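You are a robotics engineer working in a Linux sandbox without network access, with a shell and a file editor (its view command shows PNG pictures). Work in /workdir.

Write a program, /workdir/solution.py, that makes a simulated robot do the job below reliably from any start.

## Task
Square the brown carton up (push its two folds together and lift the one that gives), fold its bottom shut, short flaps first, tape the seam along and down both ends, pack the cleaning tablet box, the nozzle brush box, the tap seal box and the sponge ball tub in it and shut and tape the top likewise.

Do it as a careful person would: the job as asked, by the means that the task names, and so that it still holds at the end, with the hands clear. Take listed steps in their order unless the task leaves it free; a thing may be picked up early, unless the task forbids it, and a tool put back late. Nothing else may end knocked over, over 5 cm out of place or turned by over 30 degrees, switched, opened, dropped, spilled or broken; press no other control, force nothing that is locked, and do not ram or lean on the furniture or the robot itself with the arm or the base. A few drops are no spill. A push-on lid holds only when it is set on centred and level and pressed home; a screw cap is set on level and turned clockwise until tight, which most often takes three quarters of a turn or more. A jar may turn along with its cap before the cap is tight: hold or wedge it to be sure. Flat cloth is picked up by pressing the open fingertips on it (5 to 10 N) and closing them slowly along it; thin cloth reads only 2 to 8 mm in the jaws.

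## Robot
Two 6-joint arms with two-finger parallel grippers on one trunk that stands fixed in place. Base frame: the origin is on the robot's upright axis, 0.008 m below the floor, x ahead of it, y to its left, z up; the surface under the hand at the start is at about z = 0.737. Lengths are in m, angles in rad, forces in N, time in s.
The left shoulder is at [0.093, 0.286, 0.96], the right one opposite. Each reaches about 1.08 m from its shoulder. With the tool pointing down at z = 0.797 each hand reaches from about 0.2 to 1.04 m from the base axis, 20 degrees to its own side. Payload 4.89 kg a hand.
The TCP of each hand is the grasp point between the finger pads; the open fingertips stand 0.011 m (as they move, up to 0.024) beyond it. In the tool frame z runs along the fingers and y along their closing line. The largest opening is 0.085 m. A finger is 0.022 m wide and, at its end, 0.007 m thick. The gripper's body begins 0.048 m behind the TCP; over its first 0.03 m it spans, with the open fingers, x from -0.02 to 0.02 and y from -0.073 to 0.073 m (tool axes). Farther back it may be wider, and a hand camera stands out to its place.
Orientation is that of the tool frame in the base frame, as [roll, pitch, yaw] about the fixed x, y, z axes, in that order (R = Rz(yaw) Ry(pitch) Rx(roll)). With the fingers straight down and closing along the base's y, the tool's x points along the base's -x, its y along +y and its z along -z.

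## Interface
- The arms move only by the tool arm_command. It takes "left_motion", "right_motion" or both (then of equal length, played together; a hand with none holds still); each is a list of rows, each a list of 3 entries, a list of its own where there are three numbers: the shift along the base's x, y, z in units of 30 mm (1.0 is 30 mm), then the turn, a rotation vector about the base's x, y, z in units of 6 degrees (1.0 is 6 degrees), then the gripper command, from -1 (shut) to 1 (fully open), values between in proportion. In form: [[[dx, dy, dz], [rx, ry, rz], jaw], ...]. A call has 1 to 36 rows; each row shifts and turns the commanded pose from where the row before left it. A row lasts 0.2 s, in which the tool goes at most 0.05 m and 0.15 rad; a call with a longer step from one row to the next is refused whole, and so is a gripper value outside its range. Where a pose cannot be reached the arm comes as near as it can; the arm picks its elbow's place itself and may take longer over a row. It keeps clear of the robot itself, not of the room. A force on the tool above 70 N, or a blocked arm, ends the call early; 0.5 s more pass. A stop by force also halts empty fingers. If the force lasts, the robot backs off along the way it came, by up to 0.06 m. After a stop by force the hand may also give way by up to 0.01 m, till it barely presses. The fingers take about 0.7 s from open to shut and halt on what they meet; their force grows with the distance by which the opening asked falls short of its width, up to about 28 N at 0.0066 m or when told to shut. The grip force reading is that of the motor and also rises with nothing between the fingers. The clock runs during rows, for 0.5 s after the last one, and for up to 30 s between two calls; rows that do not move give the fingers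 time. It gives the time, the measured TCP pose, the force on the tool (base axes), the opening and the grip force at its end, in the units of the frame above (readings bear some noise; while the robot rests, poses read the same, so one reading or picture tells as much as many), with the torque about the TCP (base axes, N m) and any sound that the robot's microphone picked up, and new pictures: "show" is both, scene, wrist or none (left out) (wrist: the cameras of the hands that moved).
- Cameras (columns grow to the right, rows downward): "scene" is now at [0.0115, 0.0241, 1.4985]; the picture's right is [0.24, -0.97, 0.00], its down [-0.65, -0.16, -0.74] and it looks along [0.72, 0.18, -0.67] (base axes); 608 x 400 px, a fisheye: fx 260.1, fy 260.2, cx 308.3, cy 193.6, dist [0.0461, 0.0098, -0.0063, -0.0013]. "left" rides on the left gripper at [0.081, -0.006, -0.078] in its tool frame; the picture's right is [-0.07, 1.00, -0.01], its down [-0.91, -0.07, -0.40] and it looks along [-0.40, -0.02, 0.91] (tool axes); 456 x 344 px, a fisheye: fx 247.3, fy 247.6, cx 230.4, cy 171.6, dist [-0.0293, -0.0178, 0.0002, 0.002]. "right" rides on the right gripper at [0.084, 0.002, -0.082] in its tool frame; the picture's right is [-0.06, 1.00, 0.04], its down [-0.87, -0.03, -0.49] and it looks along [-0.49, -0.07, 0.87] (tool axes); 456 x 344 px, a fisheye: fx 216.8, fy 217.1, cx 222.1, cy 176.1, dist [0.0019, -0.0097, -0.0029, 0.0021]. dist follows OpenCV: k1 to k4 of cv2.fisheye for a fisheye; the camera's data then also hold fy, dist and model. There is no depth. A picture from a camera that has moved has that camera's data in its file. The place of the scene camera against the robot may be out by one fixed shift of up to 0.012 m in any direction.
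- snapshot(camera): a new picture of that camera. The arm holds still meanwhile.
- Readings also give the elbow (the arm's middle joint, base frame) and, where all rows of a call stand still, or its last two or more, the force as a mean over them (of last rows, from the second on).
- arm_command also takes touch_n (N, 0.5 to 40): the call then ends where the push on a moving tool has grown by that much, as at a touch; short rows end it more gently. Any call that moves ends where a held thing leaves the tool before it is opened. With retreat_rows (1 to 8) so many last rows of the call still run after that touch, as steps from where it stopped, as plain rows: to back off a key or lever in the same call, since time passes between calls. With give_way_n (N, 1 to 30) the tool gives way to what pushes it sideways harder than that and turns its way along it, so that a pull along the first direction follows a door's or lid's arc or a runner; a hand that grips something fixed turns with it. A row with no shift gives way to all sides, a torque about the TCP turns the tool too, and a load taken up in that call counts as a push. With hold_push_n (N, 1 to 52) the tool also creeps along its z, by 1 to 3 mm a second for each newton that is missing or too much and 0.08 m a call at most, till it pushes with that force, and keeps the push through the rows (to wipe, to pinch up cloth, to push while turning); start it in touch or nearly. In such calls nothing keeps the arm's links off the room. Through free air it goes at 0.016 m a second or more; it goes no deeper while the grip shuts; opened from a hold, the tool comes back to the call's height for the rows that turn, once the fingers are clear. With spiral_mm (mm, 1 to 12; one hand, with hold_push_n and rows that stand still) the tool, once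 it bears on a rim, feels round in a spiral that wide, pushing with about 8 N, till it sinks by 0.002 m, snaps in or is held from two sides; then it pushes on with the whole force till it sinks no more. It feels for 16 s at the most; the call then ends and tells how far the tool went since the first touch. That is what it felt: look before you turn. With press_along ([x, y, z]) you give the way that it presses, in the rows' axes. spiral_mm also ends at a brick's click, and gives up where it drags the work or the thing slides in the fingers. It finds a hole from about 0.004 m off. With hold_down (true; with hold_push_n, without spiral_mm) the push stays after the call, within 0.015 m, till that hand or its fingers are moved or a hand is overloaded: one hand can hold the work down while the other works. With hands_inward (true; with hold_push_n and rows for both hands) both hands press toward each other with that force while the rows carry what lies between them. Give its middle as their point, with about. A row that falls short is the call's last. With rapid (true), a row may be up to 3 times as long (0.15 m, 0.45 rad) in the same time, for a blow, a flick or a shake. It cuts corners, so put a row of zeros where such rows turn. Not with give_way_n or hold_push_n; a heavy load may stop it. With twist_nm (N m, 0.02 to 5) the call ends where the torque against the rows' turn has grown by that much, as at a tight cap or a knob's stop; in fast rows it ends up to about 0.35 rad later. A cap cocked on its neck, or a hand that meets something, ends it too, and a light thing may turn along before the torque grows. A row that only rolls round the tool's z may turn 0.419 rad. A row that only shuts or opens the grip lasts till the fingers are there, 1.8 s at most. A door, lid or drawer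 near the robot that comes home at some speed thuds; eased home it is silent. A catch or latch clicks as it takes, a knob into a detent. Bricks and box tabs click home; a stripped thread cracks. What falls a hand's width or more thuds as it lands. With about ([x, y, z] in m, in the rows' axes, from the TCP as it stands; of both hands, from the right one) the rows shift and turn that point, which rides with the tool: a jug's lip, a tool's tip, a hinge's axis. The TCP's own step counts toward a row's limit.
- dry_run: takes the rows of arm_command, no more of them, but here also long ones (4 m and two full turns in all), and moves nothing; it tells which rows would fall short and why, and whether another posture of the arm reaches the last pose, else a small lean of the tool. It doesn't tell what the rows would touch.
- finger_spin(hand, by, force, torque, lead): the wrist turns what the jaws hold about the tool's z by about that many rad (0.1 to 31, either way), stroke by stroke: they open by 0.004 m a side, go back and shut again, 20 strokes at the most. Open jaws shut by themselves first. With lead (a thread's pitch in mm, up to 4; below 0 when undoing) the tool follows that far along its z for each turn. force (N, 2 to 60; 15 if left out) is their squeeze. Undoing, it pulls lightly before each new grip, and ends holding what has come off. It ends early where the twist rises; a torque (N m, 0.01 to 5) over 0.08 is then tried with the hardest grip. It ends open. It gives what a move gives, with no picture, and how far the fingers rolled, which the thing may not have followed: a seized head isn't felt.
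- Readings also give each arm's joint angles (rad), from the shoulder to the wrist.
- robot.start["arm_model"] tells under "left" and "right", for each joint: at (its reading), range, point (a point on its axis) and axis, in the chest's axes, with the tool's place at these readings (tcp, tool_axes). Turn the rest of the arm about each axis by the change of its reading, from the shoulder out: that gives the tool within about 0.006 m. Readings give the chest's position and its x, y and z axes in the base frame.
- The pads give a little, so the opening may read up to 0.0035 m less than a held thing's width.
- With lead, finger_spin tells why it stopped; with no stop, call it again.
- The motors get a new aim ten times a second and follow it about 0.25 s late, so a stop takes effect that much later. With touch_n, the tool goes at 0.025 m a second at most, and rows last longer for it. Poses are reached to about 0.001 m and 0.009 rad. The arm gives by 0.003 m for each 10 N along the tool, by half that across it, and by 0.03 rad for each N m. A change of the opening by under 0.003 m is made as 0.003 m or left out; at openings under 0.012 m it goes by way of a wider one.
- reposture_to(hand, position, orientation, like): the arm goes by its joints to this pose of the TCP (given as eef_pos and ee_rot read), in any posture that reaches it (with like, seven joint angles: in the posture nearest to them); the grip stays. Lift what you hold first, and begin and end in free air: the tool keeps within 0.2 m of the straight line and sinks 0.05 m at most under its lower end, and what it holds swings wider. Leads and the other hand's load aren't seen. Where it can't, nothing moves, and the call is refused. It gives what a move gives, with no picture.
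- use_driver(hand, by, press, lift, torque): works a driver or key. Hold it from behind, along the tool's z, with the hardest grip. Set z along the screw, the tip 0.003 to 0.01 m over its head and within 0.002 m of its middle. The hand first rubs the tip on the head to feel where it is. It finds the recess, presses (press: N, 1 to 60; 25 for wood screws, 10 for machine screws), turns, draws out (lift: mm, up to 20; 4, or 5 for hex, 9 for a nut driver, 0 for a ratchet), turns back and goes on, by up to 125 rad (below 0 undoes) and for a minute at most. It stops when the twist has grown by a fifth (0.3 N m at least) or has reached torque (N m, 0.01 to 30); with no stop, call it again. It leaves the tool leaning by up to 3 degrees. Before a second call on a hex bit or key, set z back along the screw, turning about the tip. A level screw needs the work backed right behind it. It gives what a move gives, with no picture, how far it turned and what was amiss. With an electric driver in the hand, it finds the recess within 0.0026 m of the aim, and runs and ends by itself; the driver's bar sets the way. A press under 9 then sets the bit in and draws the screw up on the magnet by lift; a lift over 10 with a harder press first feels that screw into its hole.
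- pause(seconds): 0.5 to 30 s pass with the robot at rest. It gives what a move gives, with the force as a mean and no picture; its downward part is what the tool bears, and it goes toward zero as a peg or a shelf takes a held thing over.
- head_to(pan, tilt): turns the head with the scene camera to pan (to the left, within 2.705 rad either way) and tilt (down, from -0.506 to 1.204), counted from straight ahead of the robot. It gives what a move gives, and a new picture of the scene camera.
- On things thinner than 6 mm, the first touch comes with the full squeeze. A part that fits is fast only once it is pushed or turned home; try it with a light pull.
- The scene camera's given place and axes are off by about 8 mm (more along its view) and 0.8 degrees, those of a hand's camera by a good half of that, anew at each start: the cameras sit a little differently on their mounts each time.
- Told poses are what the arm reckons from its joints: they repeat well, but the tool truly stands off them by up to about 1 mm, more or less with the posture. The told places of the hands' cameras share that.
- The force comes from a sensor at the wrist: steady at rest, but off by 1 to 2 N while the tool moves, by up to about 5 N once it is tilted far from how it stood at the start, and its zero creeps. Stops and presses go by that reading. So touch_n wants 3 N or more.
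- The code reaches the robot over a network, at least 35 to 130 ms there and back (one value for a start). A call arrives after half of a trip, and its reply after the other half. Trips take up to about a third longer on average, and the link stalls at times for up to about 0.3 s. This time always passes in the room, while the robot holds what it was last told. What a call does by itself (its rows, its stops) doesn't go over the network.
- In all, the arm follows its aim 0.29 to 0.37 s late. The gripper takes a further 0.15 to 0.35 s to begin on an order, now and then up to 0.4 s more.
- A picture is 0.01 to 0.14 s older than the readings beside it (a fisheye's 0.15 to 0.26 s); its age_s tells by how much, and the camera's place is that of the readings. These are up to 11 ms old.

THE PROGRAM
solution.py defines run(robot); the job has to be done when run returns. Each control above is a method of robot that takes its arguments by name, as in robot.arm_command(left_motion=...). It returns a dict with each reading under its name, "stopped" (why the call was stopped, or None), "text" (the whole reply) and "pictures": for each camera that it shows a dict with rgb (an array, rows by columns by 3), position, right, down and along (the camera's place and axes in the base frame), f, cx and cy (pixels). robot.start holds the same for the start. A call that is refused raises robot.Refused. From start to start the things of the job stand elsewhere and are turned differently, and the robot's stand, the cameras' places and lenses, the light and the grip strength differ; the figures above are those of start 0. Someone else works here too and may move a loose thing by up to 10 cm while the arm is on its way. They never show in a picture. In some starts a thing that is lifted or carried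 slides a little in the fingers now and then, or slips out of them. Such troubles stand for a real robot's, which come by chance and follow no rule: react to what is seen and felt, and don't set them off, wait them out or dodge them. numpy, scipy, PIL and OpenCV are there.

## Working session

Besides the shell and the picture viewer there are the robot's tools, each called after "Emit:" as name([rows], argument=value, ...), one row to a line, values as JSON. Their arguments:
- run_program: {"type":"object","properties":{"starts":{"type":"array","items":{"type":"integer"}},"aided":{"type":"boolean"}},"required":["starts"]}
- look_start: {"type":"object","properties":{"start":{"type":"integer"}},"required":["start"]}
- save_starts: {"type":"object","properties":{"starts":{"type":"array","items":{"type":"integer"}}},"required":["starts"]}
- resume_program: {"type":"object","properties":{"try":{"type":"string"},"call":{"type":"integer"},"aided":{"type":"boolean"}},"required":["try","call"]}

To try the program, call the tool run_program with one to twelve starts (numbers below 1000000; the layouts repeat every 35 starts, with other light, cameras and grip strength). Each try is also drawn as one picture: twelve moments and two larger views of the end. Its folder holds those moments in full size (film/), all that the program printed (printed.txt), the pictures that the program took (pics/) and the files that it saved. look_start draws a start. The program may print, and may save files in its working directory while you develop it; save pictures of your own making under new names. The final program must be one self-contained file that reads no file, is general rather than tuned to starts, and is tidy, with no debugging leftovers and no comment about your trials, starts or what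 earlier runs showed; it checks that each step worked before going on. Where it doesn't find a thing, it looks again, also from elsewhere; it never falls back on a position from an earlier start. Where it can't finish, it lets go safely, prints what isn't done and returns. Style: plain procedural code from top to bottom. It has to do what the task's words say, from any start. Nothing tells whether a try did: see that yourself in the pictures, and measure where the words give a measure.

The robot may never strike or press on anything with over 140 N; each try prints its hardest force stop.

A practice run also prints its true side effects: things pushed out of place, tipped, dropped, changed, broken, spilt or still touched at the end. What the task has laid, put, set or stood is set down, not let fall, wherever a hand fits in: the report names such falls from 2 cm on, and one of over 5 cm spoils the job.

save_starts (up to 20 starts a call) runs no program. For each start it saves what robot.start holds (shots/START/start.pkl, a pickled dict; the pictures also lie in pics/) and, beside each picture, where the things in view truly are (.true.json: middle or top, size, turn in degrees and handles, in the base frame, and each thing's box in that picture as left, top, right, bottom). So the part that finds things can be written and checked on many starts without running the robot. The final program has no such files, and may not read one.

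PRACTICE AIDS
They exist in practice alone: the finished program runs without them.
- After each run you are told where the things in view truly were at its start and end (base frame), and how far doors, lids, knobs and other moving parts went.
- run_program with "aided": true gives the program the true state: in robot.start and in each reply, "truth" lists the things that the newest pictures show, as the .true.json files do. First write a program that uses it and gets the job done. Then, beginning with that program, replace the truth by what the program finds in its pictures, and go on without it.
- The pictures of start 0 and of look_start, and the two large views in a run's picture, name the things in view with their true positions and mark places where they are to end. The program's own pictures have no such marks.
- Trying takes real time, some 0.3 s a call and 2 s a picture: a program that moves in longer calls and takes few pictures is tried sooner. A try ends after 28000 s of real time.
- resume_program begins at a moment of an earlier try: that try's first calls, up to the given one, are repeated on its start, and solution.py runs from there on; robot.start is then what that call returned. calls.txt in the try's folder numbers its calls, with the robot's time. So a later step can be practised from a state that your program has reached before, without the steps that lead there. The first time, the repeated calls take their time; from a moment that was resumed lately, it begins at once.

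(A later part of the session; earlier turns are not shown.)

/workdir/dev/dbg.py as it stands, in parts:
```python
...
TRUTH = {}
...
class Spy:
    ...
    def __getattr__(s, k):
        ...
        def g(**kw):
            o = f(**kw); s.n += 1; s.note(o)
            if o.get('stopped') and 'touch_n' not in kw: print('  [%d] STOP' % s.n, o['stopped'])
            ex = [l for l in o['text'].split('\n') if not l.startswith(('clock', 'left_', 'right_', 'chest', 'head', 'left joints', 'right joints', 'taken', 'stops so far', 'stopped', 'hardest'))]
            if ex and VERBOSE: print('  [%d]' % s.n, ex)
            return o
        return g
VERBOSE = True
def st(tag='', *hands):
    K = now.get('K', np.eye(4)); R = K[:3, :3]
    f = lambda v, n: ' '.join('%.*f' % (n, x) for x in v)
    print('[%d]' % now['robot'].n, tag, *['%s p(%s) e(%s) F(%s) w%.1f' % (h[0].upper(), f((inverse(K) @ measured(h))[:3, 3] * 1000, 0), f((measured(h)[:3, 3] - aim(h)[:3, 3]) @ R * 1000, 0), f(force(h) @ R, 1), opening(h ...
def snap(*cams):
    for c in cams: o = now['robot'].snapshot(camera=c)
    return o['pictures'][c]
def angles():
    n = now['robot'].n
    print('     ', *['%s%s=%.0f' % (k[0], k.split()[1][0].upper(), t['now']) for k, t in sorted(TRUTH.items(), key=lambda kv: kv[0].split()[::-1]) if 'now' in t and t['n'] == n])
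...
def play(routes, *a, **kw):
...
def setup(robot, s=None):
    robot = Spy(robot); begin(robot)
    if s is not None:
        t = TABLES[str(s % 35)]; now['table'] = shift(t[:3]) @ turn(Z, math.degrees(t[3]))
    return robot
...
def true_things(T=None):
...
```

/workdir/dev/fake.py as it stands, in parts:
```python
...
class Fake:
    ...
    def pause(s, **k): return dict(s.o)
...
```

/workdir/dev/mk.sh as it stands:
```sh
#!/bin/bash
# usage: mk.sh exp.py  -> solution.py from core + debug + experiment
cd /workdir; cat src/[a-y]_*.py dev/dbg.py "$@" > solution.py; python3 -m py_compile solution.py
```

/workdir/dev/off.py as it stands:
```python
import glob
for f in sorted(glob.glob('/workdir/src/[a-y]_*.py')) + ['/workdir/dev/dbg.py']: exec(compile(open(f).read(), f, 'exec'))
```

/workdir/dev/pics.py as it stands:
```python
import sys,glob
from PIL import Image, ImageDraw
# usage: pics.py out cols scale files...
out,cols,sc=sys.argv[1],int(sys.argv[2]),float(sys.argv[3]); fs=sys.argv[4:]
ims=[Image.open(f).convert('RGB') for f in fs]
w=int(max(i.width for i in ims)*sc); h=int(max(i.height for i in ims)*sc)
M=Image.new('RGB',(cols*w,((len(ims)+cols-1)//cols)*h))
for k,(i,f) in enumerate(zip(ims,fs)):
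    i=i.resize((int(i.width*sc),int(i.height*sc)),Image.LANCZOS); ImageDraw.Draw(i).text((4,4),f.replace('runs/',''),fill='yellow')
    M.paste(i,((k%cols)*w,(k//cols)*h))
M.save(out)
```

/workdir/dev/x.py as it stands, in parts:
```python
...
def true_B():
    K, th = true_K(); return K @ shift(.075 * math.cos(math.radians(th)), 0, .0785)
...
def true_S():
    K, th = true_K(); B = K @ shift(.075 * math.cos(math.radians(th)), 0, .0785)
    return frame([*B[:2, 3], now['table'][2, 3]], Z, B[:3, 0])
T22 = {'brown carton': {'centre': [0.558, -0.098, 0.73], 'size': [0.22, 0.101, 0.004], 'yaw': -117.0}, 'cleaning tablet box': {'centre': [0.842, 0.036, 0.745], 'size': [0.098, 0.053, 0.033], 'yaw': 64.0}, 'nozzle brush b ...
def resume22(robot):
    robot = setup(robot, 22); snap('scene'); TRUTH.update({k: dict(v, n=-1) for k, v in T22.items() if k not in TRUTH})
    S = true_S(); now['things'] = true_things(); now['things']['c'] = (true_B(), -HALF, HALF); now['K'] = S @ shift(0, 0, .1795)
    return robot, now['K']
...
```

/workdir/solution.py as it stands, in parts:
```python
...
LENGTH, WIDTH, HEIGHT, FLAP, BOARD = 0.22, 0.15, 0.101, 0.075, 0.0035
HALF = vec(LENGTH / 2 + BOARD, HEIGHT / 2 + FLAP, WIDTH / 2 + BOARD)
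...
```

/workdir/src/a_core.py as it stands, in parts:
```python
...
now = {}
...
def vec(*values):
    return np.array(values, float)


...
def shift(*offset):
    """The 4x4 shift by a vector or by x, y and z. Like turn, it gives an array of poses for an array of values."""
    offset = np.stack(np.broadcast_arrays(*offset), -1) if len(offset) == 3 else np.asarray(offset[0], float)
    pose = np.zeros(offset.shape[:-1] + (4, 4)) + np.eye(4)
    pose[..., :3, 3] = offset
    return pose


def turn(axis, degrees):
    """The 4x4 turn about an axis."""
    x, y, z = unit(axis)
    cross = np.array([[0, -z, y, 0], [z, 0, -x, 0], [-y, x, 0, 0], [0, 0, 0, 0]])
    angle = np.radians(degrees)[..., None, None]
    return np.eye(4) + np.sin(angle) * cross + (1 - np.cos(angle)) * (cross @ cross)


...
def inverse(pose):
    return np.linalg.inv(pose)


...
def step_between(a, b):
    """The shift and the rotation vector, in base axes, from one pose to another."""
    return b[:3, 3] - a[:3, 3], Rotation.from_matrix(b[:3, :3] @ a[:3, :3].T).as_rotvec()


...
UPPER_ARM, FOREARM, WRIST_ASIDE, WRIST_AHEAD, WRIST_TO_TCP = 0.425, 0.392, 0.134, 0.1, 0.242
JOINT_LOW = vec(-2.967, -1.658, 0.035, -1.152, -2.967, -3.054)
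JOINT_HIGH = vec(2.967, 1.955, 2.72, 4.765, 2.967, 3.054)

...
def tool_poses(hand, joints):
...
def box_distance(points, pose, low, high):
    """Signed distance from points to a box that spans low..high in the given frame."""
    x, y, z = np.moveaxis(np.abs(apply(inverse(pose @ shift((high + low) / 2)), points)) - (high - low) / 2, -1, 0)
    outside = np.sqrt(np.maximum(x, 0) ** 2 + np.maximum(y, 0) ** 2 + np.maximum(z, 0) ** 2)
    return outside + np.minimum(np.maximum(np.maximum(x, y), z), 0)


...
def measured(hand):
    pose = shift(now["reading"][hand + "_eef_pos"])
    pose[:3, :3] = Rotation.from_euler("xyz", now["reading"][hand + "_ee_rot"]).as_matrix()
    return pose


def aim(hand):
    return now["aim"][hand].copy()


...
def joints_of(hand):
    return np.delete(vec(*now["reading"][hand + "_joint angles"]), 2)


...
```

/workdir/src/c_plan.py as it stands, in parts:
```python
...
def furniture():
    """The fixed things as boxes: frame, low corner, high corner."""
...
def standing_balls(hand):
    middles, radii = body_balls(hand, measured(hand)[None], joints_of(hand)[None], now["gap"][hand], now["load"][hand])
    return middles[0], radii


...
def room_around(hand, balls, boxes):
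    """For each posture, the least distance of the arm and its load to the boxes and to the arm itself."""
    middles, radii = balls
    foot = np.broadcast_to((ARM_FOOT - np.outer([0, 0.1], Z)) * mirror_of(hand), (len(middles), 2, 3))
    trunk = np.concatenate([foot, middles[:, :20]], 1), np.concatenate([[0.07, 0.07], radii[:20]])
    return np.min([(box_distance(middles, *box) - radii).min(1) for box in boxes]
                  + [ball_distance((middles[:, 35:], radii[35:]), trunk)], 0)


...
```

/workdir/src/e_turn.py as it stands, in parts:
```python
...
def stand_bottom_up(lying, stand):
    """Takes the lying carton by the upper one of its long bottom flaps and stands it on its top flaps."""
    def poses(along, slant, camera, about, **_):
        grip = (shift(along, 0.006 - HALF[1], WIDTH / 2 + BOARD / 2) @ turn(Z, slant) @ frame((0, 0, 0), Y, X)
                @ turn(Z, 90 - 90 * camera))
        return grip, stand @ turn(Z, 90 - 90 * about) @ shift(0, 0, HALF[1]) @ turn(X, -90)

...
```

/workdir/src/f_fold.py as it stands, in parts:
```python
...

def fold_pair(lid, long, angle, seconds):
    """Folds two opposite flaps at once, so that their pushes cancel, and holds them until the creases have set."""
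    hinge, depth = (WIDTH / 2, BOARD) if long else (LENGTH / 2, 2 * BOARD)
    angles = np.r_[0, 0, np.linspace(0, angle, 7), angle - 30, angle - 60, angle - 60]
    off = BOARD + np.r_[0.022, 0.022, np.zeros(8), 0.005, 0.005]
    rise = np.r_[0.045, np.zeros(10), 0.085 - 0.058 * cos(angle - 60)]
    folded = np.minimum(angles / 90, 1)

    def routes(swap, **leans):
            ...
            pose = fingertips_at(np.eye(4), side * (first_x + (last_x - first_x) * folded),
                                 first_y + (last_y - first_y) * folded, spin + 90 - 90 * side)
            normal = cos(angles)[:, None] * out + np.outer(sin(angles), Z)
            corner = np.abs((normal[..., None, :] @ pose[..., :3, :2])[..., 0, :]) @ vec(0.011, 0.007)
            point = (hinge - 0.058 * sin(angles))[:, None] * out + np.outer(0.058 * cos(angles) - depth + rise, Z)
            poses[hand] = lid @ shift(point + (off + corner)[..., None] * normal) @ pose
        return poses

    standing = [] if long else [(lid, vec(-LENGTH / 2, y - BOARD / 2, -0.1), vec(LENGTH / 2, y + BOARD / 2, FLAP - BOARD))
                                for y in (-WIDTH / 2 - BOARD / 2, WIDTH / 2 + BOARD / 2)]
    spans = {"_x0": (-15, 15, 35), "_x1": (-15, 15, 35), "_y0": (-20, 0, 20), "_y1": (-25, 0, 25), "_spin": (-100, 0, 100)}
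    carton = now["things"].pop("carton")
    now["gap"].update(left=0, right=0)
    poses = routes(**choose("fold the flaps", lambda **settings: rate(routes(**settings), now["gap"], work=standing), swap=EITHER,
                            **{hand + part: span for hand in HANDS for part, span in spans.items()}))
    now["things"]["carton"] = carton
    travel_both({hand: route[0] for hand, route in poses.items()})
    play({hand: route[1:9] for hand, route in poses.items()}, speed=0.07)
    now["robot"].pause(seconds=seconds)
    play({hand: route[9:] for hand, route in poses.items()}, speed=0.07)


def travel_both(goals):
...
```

```bash
cd /workdir && sed -i "s/ex = \[l for l in o\['text'\].split('\\\\n') if not l.startswith/ex = [l for l in o['text'].split('\\\\n') if l and not l.startswith/" dev/dbg.py && grep -n "ex = " dev/dbg.py | cut -c1-120 && cat > dev/e5.py <<'E'
def run(robot):
    robot = setup(robot, 22); snap('scene'); TRUTH.update({k: dict(v, n=-1) for k, v in T22.items() if k not in TRUTH})
    now['things'] = true_things(); B = true_B(); S = now['table'] @ shift(.125, .42, 0) @ turn(Z, -40)
    stand_bottom_up(B, S); snap('scene'); angles(); print((inverse(S) @ true_B())[:3])
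    S2 = true_S(); S = S2 if S2[:3, 0] @ S[:3, 0] > 0 else S2 @ turn(Z, 180); F = now['K'] = S @ shift(0, 0, .1795)
    fold_pair(F, False, 118, 15); snap('scene'); angles(); print((inverse(S) @ true_B())[:3])
    fold_pair(F, True, 92, 15); snap('scene'); angles(); print((inverse(S) @ true_B())[:3])
E
python3 - <<'E'
p='/workdir/dev/dbg.py'; s=open(p).read()
s=s.replace("            return o\n        return g","            if k == 'pause' and 'K' in now and 'pictures' in o: st('paused'); snap('scene'); angles()\n            return o\n        return g")
open(p,'w').write(s)
E
dev/mk.sh dev/x.py dev/e5.py
```

```text
18:            ex = [l for l in o['text'].split('\n') if l and not l.startswith(('clock', 'left_', 'right_', 'chest', 'h
```

Emit:
resume_program(try="029_start22", call=14, aided=true)

```text
start 22: the program crashed; ended at 69 s after 6 calls; force stops 0; side effects: none; picture: runs/038_start22/film.png
truly, at the start (base frame, m): brown carton middle [0.558, -0.098, 0.73], turned -117.0 degrees; cleaning tablet box middle [0.842, 0.036, 0.745], turned 64.0 degrees; brown carton inside top [0.518, -0.078, 0.807], turned -117.0 degrees; nozzle brush box middle [0.618, 0.096, 0.742], turned 154.0 degrees; tap seal box middle [0.765, 0.122, 0.742], turned 70.0 degrees; sponge ball tub middle [0.654, 0.258, 0.745], turned -111.0 degrees; brown carton back top flap middle [0.569, -0.272, 0.739], turned to 0.0 degrees (shut 90.0, open 0.0); brown carton front top flap middle [0.637, -0.138, 0.73], turned to 0.0 degrees (shut 90.0, open 0.0); brown carton left top flap middle [0.65, -0.105, 0.737], turned to 0.0 degrees (shut 90.0, open 0.0); brown carton back wall middle [0.49, -0.232, 0.739], turned to 178.0 degrees (shut 90.0, open 0.0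); brown carton left wall middle [0.574, -0.067, 0.737], turned to 2.0 degrees (shut 90.0, open 0.0); brown carton back bottom flap middle [0.411, -0.192, 0.739], turned to 0.0 degrees (shut 90.0, open 0.0); brown carton front bottom flap middle [0.479, -0.058, 0.73], turned to 0.0 degrees (shut 90.0, open 0.0); brown carton left bottom flap middle [0.498, -0.028, 0.737], turned to 0.0 degrees (shut 90.0, open 0.0); carton leaflet middle [0.908, -0.309, 0.861], turned -123.0 degrees; red tape gun middle [0.48, -0.425, 0.757], turned -30.0 degrees
truly, at the end (base frame, m): brown carton middle [0.538, -0.175, 0.73], turned -117.0 degrees; cleaning tablet box middle [0.842, 0.036, 0.745], turned 64.0 degrees; brown carton inside top [0.498, -0.155, 0.807], turned -117.0 degrees; nozzle brush box middle [0.618, 0.096, 0.742], turned 154.0 degrees; tap seal box middle [0.765, 0.122, 0.742], turned 70.0 degrees; sponge ball tub middle [0.654, 0.258, 0.745], turned -111.0 degrees; brown carton back bottom flap middle [0.461, -0.129, 0.884], turned to 0.0 degrees (shut 90.0, open 0.0); brown carton back wall middle [0.541, -0.169, 0.884], turned to 87.7 degrees (shut 90.0, open 0.0); brown carton left bottom flap middle [0.514, -0.034, 0.807], turned to 0.0 degrees (shut 90.0, open 0.0); brown carton right bottom flap middle [0.413, -0.234, 0.807], turned to -0.0 degrees (shut 90.0, open 0.0); brown carton front bottom flap middle [0.459, -0.135, 0.73], turned to 0.0 degrees (shut 90.0, open 0.0); brown carton left wall middle [0.59, -0.072, 0.807], turned to 92.3 degrees (shut 90.0, open 0.0); brown carton right wall middle [0.489, -0.272, 0.807], turned to 92.3 degrees (shut 90.0, open 0.0); brown carton back top flap middle [0.62, -0.209, 0.884], turned to 0.0 degrees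 (shut 90.0, open 0.0); brown carton left top flap middle [0.665, -0.11, 0.807], turned to -0.0 degrees (shut 90.0, open 0.0); brown carton right top flap middle [0.565, -0.31, 0.807], turned to 0.0 degrees (shut 90.0, open 0.0)
truly, parts that move: brown carton back top flap turns from 90 (shut) to 0 (open) degrees: 0 at the start, 0 to 0 on the way, 0 at the end; brown carton front top flap turns from 90 (shut) to 0 (open) degrees: 0 at the start, 0 to 0 on the way, 0 at the end; brown carton left top flap turns from 90 (shut) to 0 (open) degrees: 0 at the start, 0 to 0 on the way, -0 at the end; brown carton back wall turns from 90 (shut) to 0 (open) degrees: 178 at the start, 87.7 to 178 on the way, 87.7 at the end; brown carton left wall turns from 90 (shut) to 0 (open) degrees: 2 at the start, 2 to 92.3 on the way, 92.3 at the end; brown carton back bottom flap turns from 90 (shut) to 0 (open) degrees: 0 at the start, 0 to 0 on the way, 0 at the end; brown carton front bottom flap turns from 90 (shut) to 0 (open) degrees: 0 at the start, 0 to 0 on the way, 0 at the end; brown carton left bottom flap turns from 90 (shut) to 0 (open) degrees: 0 at the start, 0 to 0 on the way, 0 at the end
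  [5] ["right hand out of reach, approached as far as the arm can: row 4 (row 4: the arm would meet the robot's body; short by 0.004 m and 0.0 rad)"]
Traceback (most recent call last):
  File "solution.py", line 849, in run
    stand_bottom_up(B, S); snap('scene'); angles(); print((inverse(S) @ true_B())[:3])
    ~~~~~~~~~~~~~~~^^^^^^
  File "solution.py", line 614, in stand_bottom_up
    play({hand: [lying @ grip]}, speed=0.08)
    ~~~~^^^^^^^^^^^^^^^^^^^^^^^^^^^^^^^^^^^^
  File "solution.py", line 724, in play
    if (why and 'touch_n' not in kw and 'held thing' not in why or 'leant' in now['reading']['text']) and STRICT: snap('scene'); raise RuntimeError('stop')
                                                                                                                                 ^^^^^^^^^^^^^^^^^^^^^^^^^^
RuntimeError: stop
```

```bash
cd /workdir && cat runs/038_start22/calls.txt | tail -8 | cut -c1-300; python3 dev/pics.py dev/v.png 2 1 runs/038_start22/film/11* $(ls runs/038_start22/pics/*scene.png | tail -1)
```

```text
13 47.9 s arm_command
14 48.0 s snapshot
15 48.1 s snapshot
16 56.1 s arm_command
17 64.1 s arm_command
18 67.2 s arm_command
19 68.7 s arm_command
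20 68.8 s snapshot
```

View /workdir/dev/v.png

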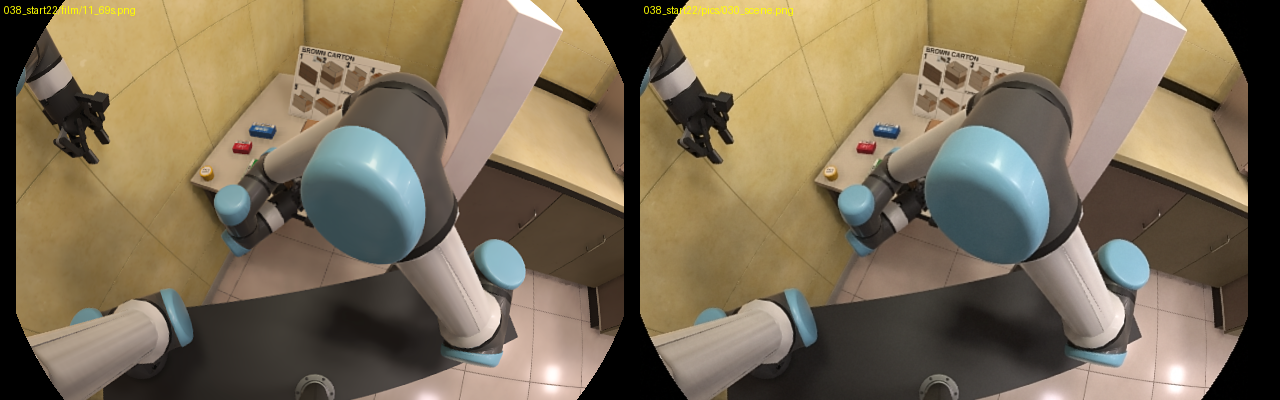

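```bash
cd /workdir && cat > dev/e6.py <<'E'
def run(robot):
    robot = setup(robot, 22); q = joints_of('right'); print(q, now['reading']['right_elbow'], now['reading'].get('head pan, tilt')); print(measured('right'))
    m, r = standing_balls('right')
    for b in furniture()[3:]: d = box_distance(m, *b) - r; print(d.min(), d.argmin())
    D = np.linalg.norm(m[:, None] - m[None], axis=-1) - r - r[:, None]; print(np.round(D[27:, :22].min(1), 3))
    def dry(P):
        o, w = step_between(aim('right'), P)
        return robot.r.dry_run(right_motion=[[(o / .03).tolist(), (np.degrees(w) / 6).tolist(), 0]])
    print(dry(aim('right') @ shift(0, 0, .02)))
    for j in range(6):
        for d in (-.15, .15):
            qq = q.copy(); qq[j] += d; t = dry(tool_poses('right', qq[None])[0])['text']; print(j, d, t[:100])
E
dev/mk.sh dev/x.py dev/e6.py
```

```text
(no output)
```

Emit:
resume_program(try="038_start22", call=20, aided=false)

```text
start 22: the program ran to its end; ended at 70 s after 13 calls; force stops 0; side effects: none; picture: runs/039_start22/film.png
truly, at the start (base frame, m): brown carton middle [0.558, -0.098, 0.73], turned -117.0 degrees; cleaning tablet box middle [0.842, 0.036, 0.745], turned 64.0 degrees; brown carton inside top [0.518, -0.078, 0.807], turned -117.0 degrees; nozzle brush box middle [0.618, 0.096, 0.742], turned 154.0 degrees; tap seal box middle [0.765, 0.122, 0.742], turned 70.0 degrees; sponge ball tub middle [0.654, 0.258, 0.745], turned -111.0 degrees; brown carton back top flap middle [0.569, -0.272, 0.739], turned to 0.0 degrees (shut 90.0, open 0.0); brown carton front top flap middle [0.637, -0.138, 0.73], turned to 0.0 degrees (shut 90.0, open 0.0); brown carton left top flap middle [0.65, -0.105, 0.737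], turned to 0.0 degrees (shut 90.0, open 0.0); brown carton back wall middle [0.49, -0.232, 0.739], turned to 178.0 degrees (shut 90.0, open 0.0); brown carton left wall middle [0.574, -0.067, 0.737], turned to 2.0 degrees (shut 90.0, open 0.0); brown carton back bottom flap middle [0.411, -0.192, 0.739], turned to 0.0 degrees (shut 90.0, open 0.0); brown carton front bottom flap middle [0.479, -0.058, 0.73], turned to 0.0 degrees (shut 90.0, open 0.0); brown carton left bottom flap middle [0.498, -0.028, 0.737], turned to 0.0 degrees (shut 90.0, open 0.0); carton leaflet middle [0.908, -0.309, 0.861], turned -123.0 degrees; red tape gun middle [0.48, -0.425, 0.757], turned -30.0 degrees
truly, at the end (base frame, m): brown carton middle [0.538, -0.175, 0.73], turned -117.0 degrees; cleaning tablet box middle [0.842, 0.036, 0.745], turned 64.0 degrees; brown carton inside top [0.498, -0.155, 0.807], turned -117.0 degrees; nozzle brush box middle [0.618, 0.096, 0.742], turned 154.0 degrees; tap seal box middle [0.765, 0.122, 0.742], turned 70.0 degrees; sponge ball tub middle [0.654, 0.258, 0.745], turned -111.0 degrees; brown carton back bottom flap middle [0.461, -0.129, 0.884], turned to 0.0 degrees (shut 90.0, open 0.0); brown carton back wall middle [0.541, -0.169, 0.884], turned to 87.7 degrees (shut 90.0, open 0.0); brown carton left bottom flap middle [0.514, -0.034, 0.807], turned to 0.0 degrees (shut 90.0, open 0.0); brown carton right bottom flap middle [0.413, -0.234, 0.807], turned to -0.0 degrees (shut 90.0, open 0.0); brown carton front bottom flap middle [0.459, -0.135, 0.73], turned to 0.0 degrees (shut 90.0, open 0.0); brown carton left wall middle [0.59, -0.072, 0.807], turned to 92.3 degrees (shut 90.0, open 0.0); brown carton right wall middle [0.489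, -0.272, 0.807], turned to 92.3 degrees (shut 90.0, open 0.0); brown carton back top flap middle [0.62, -0.209, 0.884], turned to 0.0 degrees (shut 90.0, open 0.0); brown carton left top flap middle [0.665, -0.11, 0.807], turned to -0.0 degrees (shut 90.0, open 0.0); brown carton right top flap middle [0.565, -0.31, 0.807], turned to 0.0 degrees (shut 90.0, open 0.0)
truly, parts that move: brown carton back top flap turns from 90 (shut) to 0 (open) degrees: 0 at the start, 0 to 0 on the way, 0 at the end; brown carton front top flap turns from 90 (shut) to 0 (open) degrees: 0 at the start, 0 to 0 on the way, 0 at the end; brown carton left top flap turns from 90 (shut) to 0 (open) degrees: 0 at the start, 0 to 0 on the way, -0 at the end; brown carton back wall turns from 90 (shut) to 0 (open) degrees: 178 at the start, 87.7 to 178 on the way, 87.7 at the end; brown carton left wall turns from 90 (shut) to 0 (open) degrees: 2 at the start, 2 to 92.3 on the way, 92.3 at the end; brown carton back bottom flap turns from 90 (shut) to 0 (open) degrees: 0 at the start, 0 to 0 on the way, 0 at the end; brown carton front bottom flap turns from 90 (shut) to 0 (open) degrees: 0 at the start, 0 to 0 on the way, 0 at the end; brown carton left bottom flap turns from 90 (shut) to 0 (open) degrees: 0 at the start, 0 to 0 on the way, 0 at the end
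[0.888 0.75  1.648 0.815 2.801 1.58 ] [0.2371, -0.191, 1.271] [-0.194, 0.979]
[[-0.8538  0.0003  0.5206  0.4318]
 [-0.5206 -0.0043 -0.8538 -0.1123]
 [ 0.002  -1.      0.0038  0.8836]
 [ 0.      0.      0.      1.    ]]
0.10519999999999996 0
0.0962713234627186 5
0.15616181780207272 7
[0.043 0.043 0.054 0.076 0.095 0.066 0.042 0.026 0.023 0.135 0.11  0.123 0.093 0.108 0.062 0.108 0.021 0.108 0.038 0.031 0.099 0.083]
{'stopped': None, 'text': "right hand would fall short: row 1 (row 1: the arm would meet the robot's body; short by 0.02 m and 0.0 rad; no clear posture reaches the last pose from here; it does with the tool turned by [-0.157, -0.105, -0.192] rad about the base axes)", 'right hand would fall short': "row 1 (row 1: the arm would meet the robot's body; short by 0.02 m and 0.0 rad; no clear posture reaches the last pose from here; it does with the tool turned by [-0.157, -0.105, -0.192] rad about the base axes)", 'pictures': {}}
0 -0.15 every row is in reach
0 0.15 every row is in reach
1 -0.15 every row is in reach
1 0.15 every row is in reach
2 -0.15 every row is in reach
2 0.15 every row is in reach
3 -0.15 right hand would fall short: row 1 (row 1: the arm would meet the robot's body; short by 0.019 m and
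3 0.15 every row is in reach
4 -0.15 every row is in reach
4 0.15 right hand would fall short: row 1 (row 1: the arm would meet the robot's body; short by 0.036 m and
5 -0.15 right hand would fall short: row 1 (row 1: the arm would meet the robot's body; short by 0.0 m and 0
5 0.15 every row is in reach
```

```bash
cd /workdir && python3 - <<'E'
p='src/a_core.py'; s=open(p).read()
s=s.replace("-1.152, -2.967, -3.054","-1.152, -2.65, -3.054").replace("4.765, 2.967, 3.054","4.765, 2.65, 3.054")
open(p,'w').write(s)
p='src/c_plan.py'; s=open(p).read()
s=s.replace("radii[35:]), trunk)], 0)","radii[35:]), trunk) - 0.012], 0)")
open(p,'w').write(s)
E
dev/mk.sh dev/x.py dev/e5.py
```

```text
(no output)
```

Emit:
resume_program(try="029_start22", call=14, aided=true)

```text
start 22: the program crashed; ended at 158 s after 29 calls; force stops 1, the hardest at 88 N; side effects: parcel back bottom is still touched; parcel front bottom is still touched; picture: runs/040_start22/film.png
truly, at the start (base frame, m): brown carton middle [0.558, -0.098, 0.73], turned -117.0 degrees; cleaning tablet box middle [0.842, 0.036, 0.745], turned 64.0 degrees; brown carton inside top [0.518, -0.078, 0.807], turned -117.0 degrees; nozzle brush box middle [0.618, 0.096, 0.742], turned 154.0 degrees; tap seal box middle [0.765, 0.122, 0.742], turned 70.0 degrees; sponge ball tub middle [0.654, 0.258, 0.745], turned -111.0 degrees; brown carton back top flap middle [0.569, -0.272, 0.739], turned to 0.0 degrees (shut 90.0, open 0.0); brown carton front top flap middle [0.637, -0.138, 0.73], turned to 0.0 degrees (shut 90.0, open 0.0); brown carton left top flap middle [0.65, -0.105, 0.737], turned to 0.0 degrees (shut 90.0, open 0.0); brown carton back wall middle [0.49, -0.232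, 0.739], turned to 178.0 degrees (shut 90.0, open 0.0); brown carton left wall middle [0.574, -0.067, 0.737], turned to 2.0 degrees (shut 90.0, open 0.0); brown carton back bottom flap middle [0.411, -0.192, 0.739], turned to 0.0 degrees (shut 90.0, open 0.0); brown carton front bottom flap middle [0.479, -0.058, 0.73], turned to 0.0 degrees (shut 90.0, open 0.0); brown carton left bottom flap middle [0.498, -0.028, 0.737], turned to 0.0 degrees (shut 90.0, open 0.0); carton leaflet middle [0.908, -0.309, 0.861], turned -123.0 degrees; red tape gun middle [0.48, -0.425, 0.757], turned -30.0 degrees
truly, at the end (base frame, m): brown carton middle [0.484, -0.088, 0.855], turned -72.0 degrees; cleaning tablet box middle [0.842, 0.036, 0.745], turned 64.0 degrees; brown carton inside top [0.555, -0.064, 0.903], turned -72.0 degrees; nozzle brush box middle [0.618, 0.096, 0.742], turned 154.0 degrees; tap seal box middle [0.765, 0.122, 0.742], turned 70.0 degrees; sponge ball tub middle [0.654, 0.258, 0.745], turned -111.0 degrees; brown carton back bottom flap middle [0.621, -0.042, 0.951], turned to 7.1 degrees (shut 90.0, open 0.0); brown carton front bottom flap middle [0.485, -0.088, 0.943], turned to 7.1 degrees (shut 90.0, open 0.0); brown carton right bottom flap middle [0.578, -0.137, 0.92], turned to 68.0 degrees (shut 90.0, open 0.0); brown carton back wall middle [0.63, -0.039, 0.862], turned to 90.1 degrees (shut 90.0, open 0.0); brown carton left bottom flap middle [0.53, 0.008, 0.919], turned to 68.9 degrees (shut 90.0, open 0.0); brown carton right wall middle [0.593, -0.17, 0.859], turned to 89.9 degrees (shut 90.0, open 0.0); brown carton left wall middle [0.522, 0.042, 0.859], turned to 89.9 degrees (shut 90.0, open 0.0); brown carton back top flap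 middle [0.634, -0.038, 0.774], turned to 0.2 degrees (shut 90.0, open 0.0); brown carton front top flap middle [0.488, -0.087, 0.766], turned to -0.5 degrees (shut 90.0, open 0.0); brown carton right top flap middle [0.597, -0.168, 0.774], turned to 0.0 degrees (shut 90.0, open 0.0)
truly, parts that move: brown carton back top flap turns from 90 (shut) to 0 (open) degrees: 0 at the start, 0 to 0.2 on the way, 0.2 at the end; brown carton front top flap turns from 90 (shut) to 0 (open) degrees: 0 at the start, -0.5 to 0.8 on the way, -0.5 at the end; brown carton left top flap turns from 90 (shut) to 0 (open) degrees: 0 at the start, 0 to 0 on the way, -0 at the end; brown carton back wall turns from 90 (shut) to 0 (open) degrees: 178 at the start, 87.7 to 178 on the way, 90.1 at the end; brown carton left wall turns from 90 (shut) to 0 (open) degrees: 2 at the start, 2 to 92.3 on the way, 89.9 at the end; brown carton back bottom flap turns from 90 (shut) to 0 (open) degrees: 0 at the start, -2.6 to 7.1 on the way, 7.1 at the end; brown carton front bottom flap turns from 90 (shut) to 0 (open) degrees: 0 at the start, 0 to 7.1 on the way, 7.1 at the end; brown carton left bottom flap turns from 90 (shut) to 0 (open) degrees: 0 at the start, 0 to 115.1 on the way, 68.9 at the end
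  [5] model: ['right lim 0.013']
  [14] model: ['right tab 0.002']
      bB=0 fB=0 lB=0 rB=-0 bT=0 fT=1 rT=0 bW=100 lW=80 rW=80
[[ 1.      0.0004  0.0029 -0.0174]
 [-0.0029  0.      1.      0.0026]
 [ 0.0004 -1.      0.      0.1267]]
[21] paused L p(-59 -1 1) e(1 -1 2) F(0.1 -0.5 3.1) w0.0 R p(59 -0 1) e(-1 -0 2) F(0.2 -0.8 4.1) w0.0
      bB=0 fB=0 lB=115 rB=113 bT=0 lT=-0 rT=0 bW=90 lW=90 rW=90
      bB=0 fB=0 lB=69 rB=68 bT=0 lT=-0 rT=0 bW=90 lW=90 rW=90
[[ 1.     -0.0001 -0.0016  0.0011]
 [ 0.0016  0.0001  1.     -0.0011]
 [-0.0001 -1.      0.0001  0.1268]]
  plan fold the flaps 0.028 (2s) swap=1 lx0=12 lx1=18 ly0=-4 ly1=-25 lspin=88 rx0=24 rx1=25 ry0=2 ry1=25 rspin=97 | 0b.arms=0.028@8
  [25] model: ['right lim 0.014']
  [28] model: ['right lim 0.014']
  [28] STOP stopped in row 12 (left hand): the force on the tool passed its limit at 88 N (the readings are from after the stop); the commanded pose is now the measured one
Traceback (most recent call last):
  File "solution.py", line 852, in run
    fold_pair(F, True, 92, 15); snap('scene'); angles(); print((inverse(S) @ true_B())[:3])
    ~~~~~~~~~^^^^^^^^^^^^^^^^^
  File "solution.py", line 657, in fold_pair
    play({hand: route[1:9] for hand, route in poses.items()}, speed=0.07)
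    ~~~~^^^^^^^^^^^^^^^^^^^^^^^^^^^^^^^^^^^^^^^^^^^^^^^^^^^^^^^^^^^^^^^^^
  File "solution.py", line 724, in play
    if (why and 'touch_n' not in kw and 'held thing' not in why or 'leant' in now['reading']['text']) and STRICT: snap('scene'); raise RuntimeError('stop')
                                                                                                                                 ^^^^^^^^^^^^^^^^^^^^^^^^^^
RuntimeError: stop
```

View /workdir/runs/040_start22/film.png

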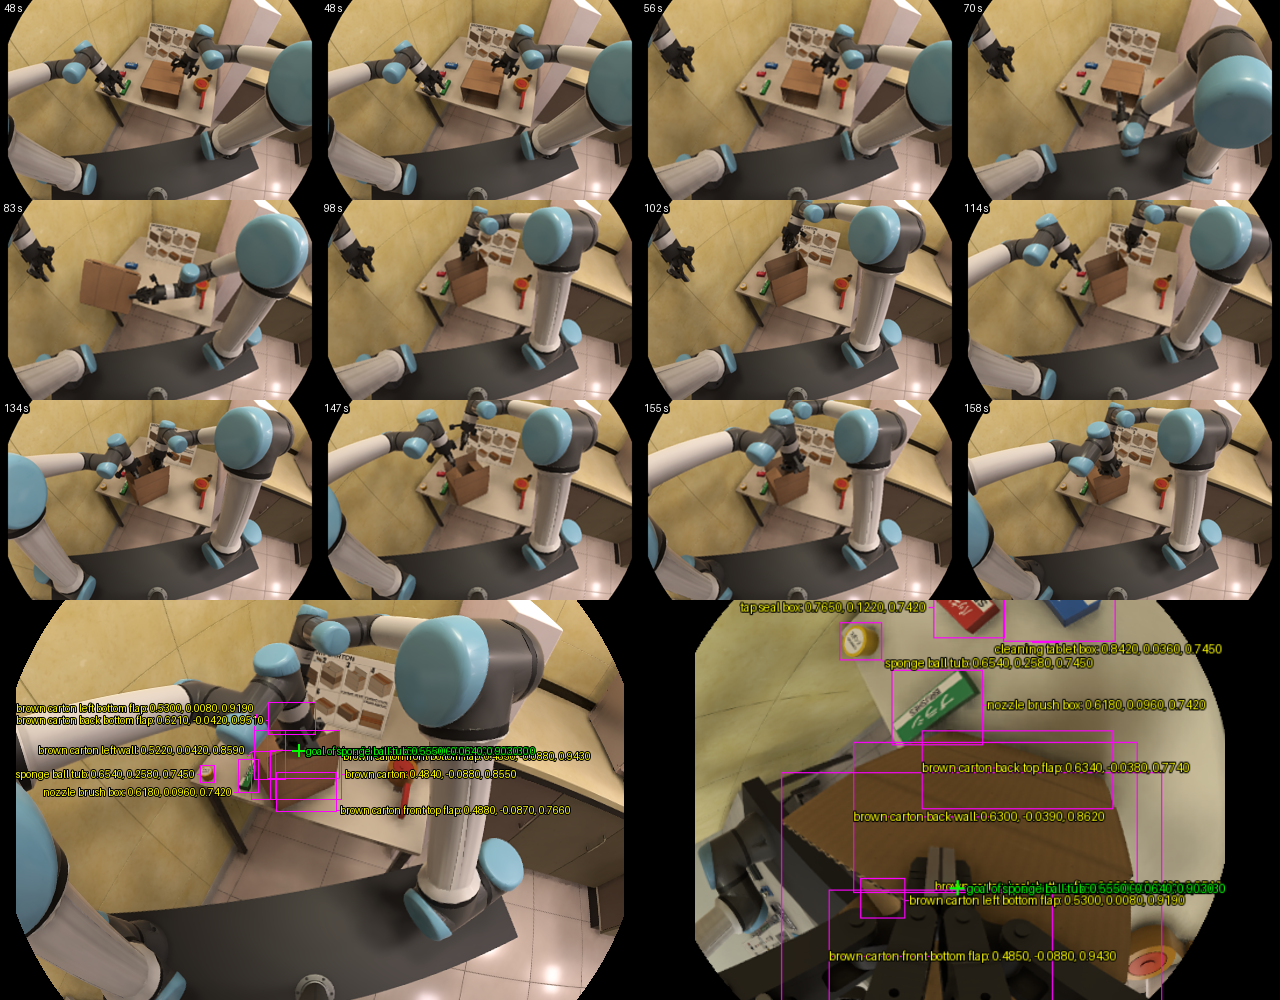

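```bash
cd /workdir && cat runs/040_start22/calls.txt | tail -31 | tr '\n' ';'
```

```text
13 47.9 s arm_command;14 48.0 s snapshot;15 48.1 s snapshot;16 56.1 s arm_command;17 60.9 s arm_command;18 62.2 s reposture_to;19 70.1 s arm_command;20 71.1 s arm_command;21 72.6 s arm_command;22 74.7 s arm_command;23 76.0 s arm_command;24 82.9 s arm_command;25 84.3 s reposture_to;26 92.2 s arm_command;27 96.1 s arm_command;28 97.9 s arm_command;29 100.2 s arm_command;30 101.8 s arm_command;31 101.9 s snapshot;32 107.7 s arm_command;33 114.1 s arm_command;34 118.4 s arm_command;35 134.0 s pause;36 134.1 s snapshot;37 136.6 s arm_command;38 136.7 s snapshot;39 146.8 s arm_command;40 149.7 s arm_command;41 154.9 s arm_command;42 157.8 s arm_command;43 157.9 s snapshot;
```

```bash
cd /workdir && python3 - <<'E'
p='src/f_fold.py'; s=open(p).read()
old=s[s.index("    standing = [] if long"):s.index("    spans =")]
s=s.replace(old,"    standing = walls(lid, 0 if long else FLAP - BOARD, 0)\n")
s=s.replace('''def fold_pair(''','''def walls(lid, long_top, short_top):
    """The carton's four sides as boxes, up to these heights."""
    half = [vec(HALF[0], BOARD / 2, 0), vec(BOARD / 2, HALF[2], 0)]
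    return [(lid @ shift(sign * middle), -size - HEIGHT * Z, size + top * Z) for sign in (1, -1)
            for middle, size, top in zip((Y * (WIDTH + BOARD) / 2, X * (LENGTH + BOARD) / 2), half, (long_top, short_top))]


def fold_pair(''')
s=s.replace('''    play({hand: route[1:9] for hand, route in poses.items()}, speed=0.07)
''','''    if play({hand: route[1:9] for hand, route in poses.items()}, speed=0.07, touch_n=22):
        play({hand: route[1::-1] for hand, route in poses.items()}, speed=0.07)
        return False
''').replace('''route[9:] for hand, route in poses.items()}, speed=0.07)
''','''route[9:] for hand, route in poses.items()}, speed=0.07)
    return True
''')
open(p,'w').write(s)
E
cat > dev/e6.py <<'E'
def run(robot):
    robot, F = resume22(robot); now['things']['carton'] = now['things'].pop('c')
    for a in (128, 135, 142):
        print(a, fold_pair(F, False, a, 12)); snap('scene'); angles(); robot.pause(seconds=30)
        ok = fold_pair(F, True, 92, 10); print('long', ok); snap('scene'); angles()
        if ok: break
E
dev/mk.sh dev/x.py dev/e6.py
```

```text
(no output)
```

Emit:
resume_program(try="040_start22", call=38, aided=true)

```text
start 22: the program ran to its end; ended at 424 s after 48 calls; force stops 0; side effects: none; picture: runs/041_start22/film.png
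truly, at the start (base frame, m): brown carton middle [0.558, -0.098, 0.73], turned -117.0 degrees; cleaning tablet box middle [0.842, 0.036, 0.745], turned 64.0 degrees; brown carton inside top [0.518, -0.078, 0.807], turned -117.0 degrees; nozzle brush box middle [0.618, 0.096, 0.742], turned 154.0 degrees; tap seal box middle [0.765, 0.122, 0.742], turned 70.0 degrees; sponge ball tub middle [0.654, 0.258, 0.745], turned -111.0 degrees; brown carton back top flap middle [0.569, -0.272, 0.739], turned to 0.0 degrees (shut 90.0, open 0.0); brown carton front top flap middle [0.637, -0.138, 0.73], turned to 0.0 degrees (shut 90.0, open 0.0); brown carton left top flap middle [0.65, -0.105, 0.737], turned to 0.0 degrees (shut 90.0, open 0.0); brown carton back wall middle [0.49, -0.232, 0.739], turned to 178.0 degrees (shut 90.0, open 0.0); brown carton left wall middle [0.574, -0.067, 0.737], turned to 2.0 degrees (shut 90.0, open 0.0); brown carton back bottom flap middle [0.411, -0.192, 0.739], turned to 0.0 degrees (shut 90.0, open 0.0); brown carton front bottom flap middle [0.479, -0.058, 0.73], turned to 0.0 degrees (shut 90.0, open 0.0); brown carton left bottom flap middle [0.498, -0.028, 0.737], turned to 0.0 degrees (shut 90.0, open 0.0); carton leaflet middle [0.908, -0.309, 0.861], turned -123.0 degrees; red tape gun middle [0.48, -0.425, 0.757], turned -30.0 degrees
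truly, at the end (base frame, m): brown carton middle [0.479, -0.085, 0.855], turned -73.0 degrees; cleaning tablet box middle [0.842, 0.036, 0.745], turned 64.0 degrees; brown carton inside top [0.552, -0.062, 0.899], turned -73.0 degrees; nozzle brush box middle [0.618, 0.096, 0.742], turned 154.0 degrees; tap seal box middle [0.765, 0.122, 0.742], turned 70.0 degrees; sponge ball tub middle [0.654, 0.258, 0.745], turned -111.0 degrees; brown carton front bottom flap middle [0.488, -0.082, 0.943], turned to 13.8 degrees (shut 90.0, open 0.0); brown carton back bottom flap middle [0.617, -0.043, 0.943], turned to 13.8 degrees (shut 90.0, open 0.0); brown carton back wall middle [0.626, -0.04, 0.855], turned to 90.2 degrees (shut 90.0, open 0.0); brown carton left bottom flap middle [0.531, 0.008, 0.906], turned to 83.1 degrees (shut 90.0, open 0.0); brown carton right bottom flap middle [0.574, -0.133, 0.906], turned to 83.7 degrees (shut 90.0, open 0.0); brown carton left wall middle [0.52, 0.045, 0.855], turned to 89.8 degrees (shut 90.0, open 0.0); brown carton right wall middle [0.585, -0.169, 0.855], turned to 89.8 degrees (shut 90.0, open 0.0); brown carton front top flap middle [0.48, -0.084, 0.766], turned to 1.2 degrees (shut 90.0, open 0.0); brown carton back top flap middle [0.626, -0.04, 0.766], turned to 0.8 degrees (shut 90.0, open 0.0); brown carton left top flap middle [0.52, 0.045, 0.77], turned to -0.0 degrees (shut 90.0, open 0.0)
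truly, parts that move: brown carton back top flap turns from 90 (shut) to 0 (open) degrees: 0 at the start, 0 to 0.8 on the way, 0.8 at the end; brown carton front top flap turns from 90 (shut) to 0 (open) degrees: 0 at the start, 0 to 1.2 on the way, 1.2 at the end; brown carton left top flap turns from 90 (shut) to 0 (open) degrees: 0 at the start, 0 to 0 on the way, -0 at the end; brown carton back wall turns from 90 (shut) to 0 (open) degrees: 178 at the start, 87.7 to 178 on the way, 90.2 at the end; brown carton left wall turns from 90 (shut) to 0 (open) degrees: 2 at the start, 2 to 92.3 on the way, 89.8 at the end; brown carton back bottom flap turns from 90 (shut) to 0 (open) degrees: 0 at the start, -2.6 to 27.2 on the way, 13.8 at the end; brown carton front bottom flap turns from 90 (shut) to 0 (open) degrees: 0 at the start, 0 to 28.6 on the way, 13.8 at the end; brown carton left bottom flap turns from 90 (shut) to 0 (open) degrees: 0 at the start, 0 to 137.3 on the way, 83.1 at the end
[5] paused L p(-62 -1 -10) e(1 -1 -0) F(0.7 -1.1 2.0) w0.0 R p(62 0 -8) e(-1 0 1) F(-0.4 -0.4 3.4) w0.0
      bB=0 fB=0 lB=126 rB=123 fT=1 lT=-0 rT=0 bW=90 lW=90 rW=90
128 True
      bB=0 fB=0 lB=76 rB=74 fT=1 lT=-0 rT=0 bW=90 lW=90 rW=90
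[9] paused L p(-65 0 111) e(1 0 0) F(-0.5 -0.2 -0.7) w0.0 R p(65 -0 111) e(-1 -0 1) F(0.1 -0.7 0.4) w0.0
      bB=0 fB=0 lB=76 rB=74 fT=1 lT=-0 rT=0 bW=90 lW=90 rW=90
  plan fold the flaps 0.028 (3s) swap=1 lx0=24 lx1=17 ly0=-3 ly1=-25 lspin=87 rx0=23 rx1=25 ry0=9 ry1=25 rspin=97 | 0b.arms=0.028@8
  [11] model: ['right lim 0.013']
  [14] model: ['right lim 0.013']
  [15] model: ['right lim 0.013']
long False
      bB=1 fB=1 lB=76 rB=74 bT=0 fT=1 lT=-0 bW=90 lW=90 rW=90
[21] paused L p(-65 1 -14) e(1 1 2) F(-0.3 -0.4 2.7) w0.0 R p(65 -1 -15) e(-1 -1 1) F(-0.7 -0.9 3.6) w0.0
      bB=1 fB=1 lB=130 rB=131 fT=1 lT=-0 rT=0 bW=90 lW=90 rW=90
135 True
      bB=1 fB=1 lB=79 rB=79 fT=1 lT=-0 rT=0 bW=90 lW=90 rW=90
[25] paused L p(-62 1 110) e(0 1 1) F(-0.3 -0.4 -1.6) w0.0 R p(62 -1 109) e(-0 -1 -0) F(-0.3 -0.4 0.3) w0.0
      bB=1 fB=1 lB=79 rB=79 fT=1 lT=-0 rT=0 bW=90 lW=90 rW=90
  plan fold the flaps 0.028 (3s) swap=1 lx0=24 lx1=17 ly0=-3 ly1=-25 lspin=87 rx0=23 rx1=25 ry0=9 ry1=25 rspin=97 | 0b.arms=0.028@8
  [27] model: ['right lim 0.013']
  [30] model: ['right lim 0.013']
  [31] model: ['right lim 0.013']
long False
      bB=2 fB=2 lB=79 rB=79 bT=0 fT=1 lT=-0 bW=90 lW=90 rW=90
[37] paused L p(-70 2 -19) e(-1 2 2) F(1.0 -1.1 2.3) w0.0 R p(68 -1 -21) e(-1 -1 -1) F(-1.0 -1.7 3.1) w0.0
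      bB=2 fB=2 lB=137 rB=138 bT=1 lT=-0 rT=0 bW=90 lW=90 rW=90
142 True
      bB=2 fB=2 lB=83 rB=84 bT=1 lT=-0 rT=0 bW=91 lW=89 rW=89
[41] paused L p(-61 2 113) e(-1 2 2) F(0.0 0.7 -0.7) w0.0 R p(59 -1 110) e(-1 -1 -1) F(-0.1 -0.7 0.9) w0.0
      bB=2 fB=2 lB=83 rB=84 bT=1 lT=-0 rT=0 bW=91 lW=89 rW=89
  plan fold the flaps 0.028 (3s) swap=1 lx0=24 lx1=17 ly0=-3 ly1=-25 lspin=87 rx0=23 rx1=25 ry0=9 ry1=25 rspin=97 | 0b.arms=0.028@8
  [43] model: ['right lim 0.013']
  [46] model: ['right lim 0.013']
  [47] model: ['right lim 0.013']
long False
      bB=14 fB=14 lB=83 rB=84 bT=1 fT=1 lT=-0 bW=90 lW=90 rW=90
```

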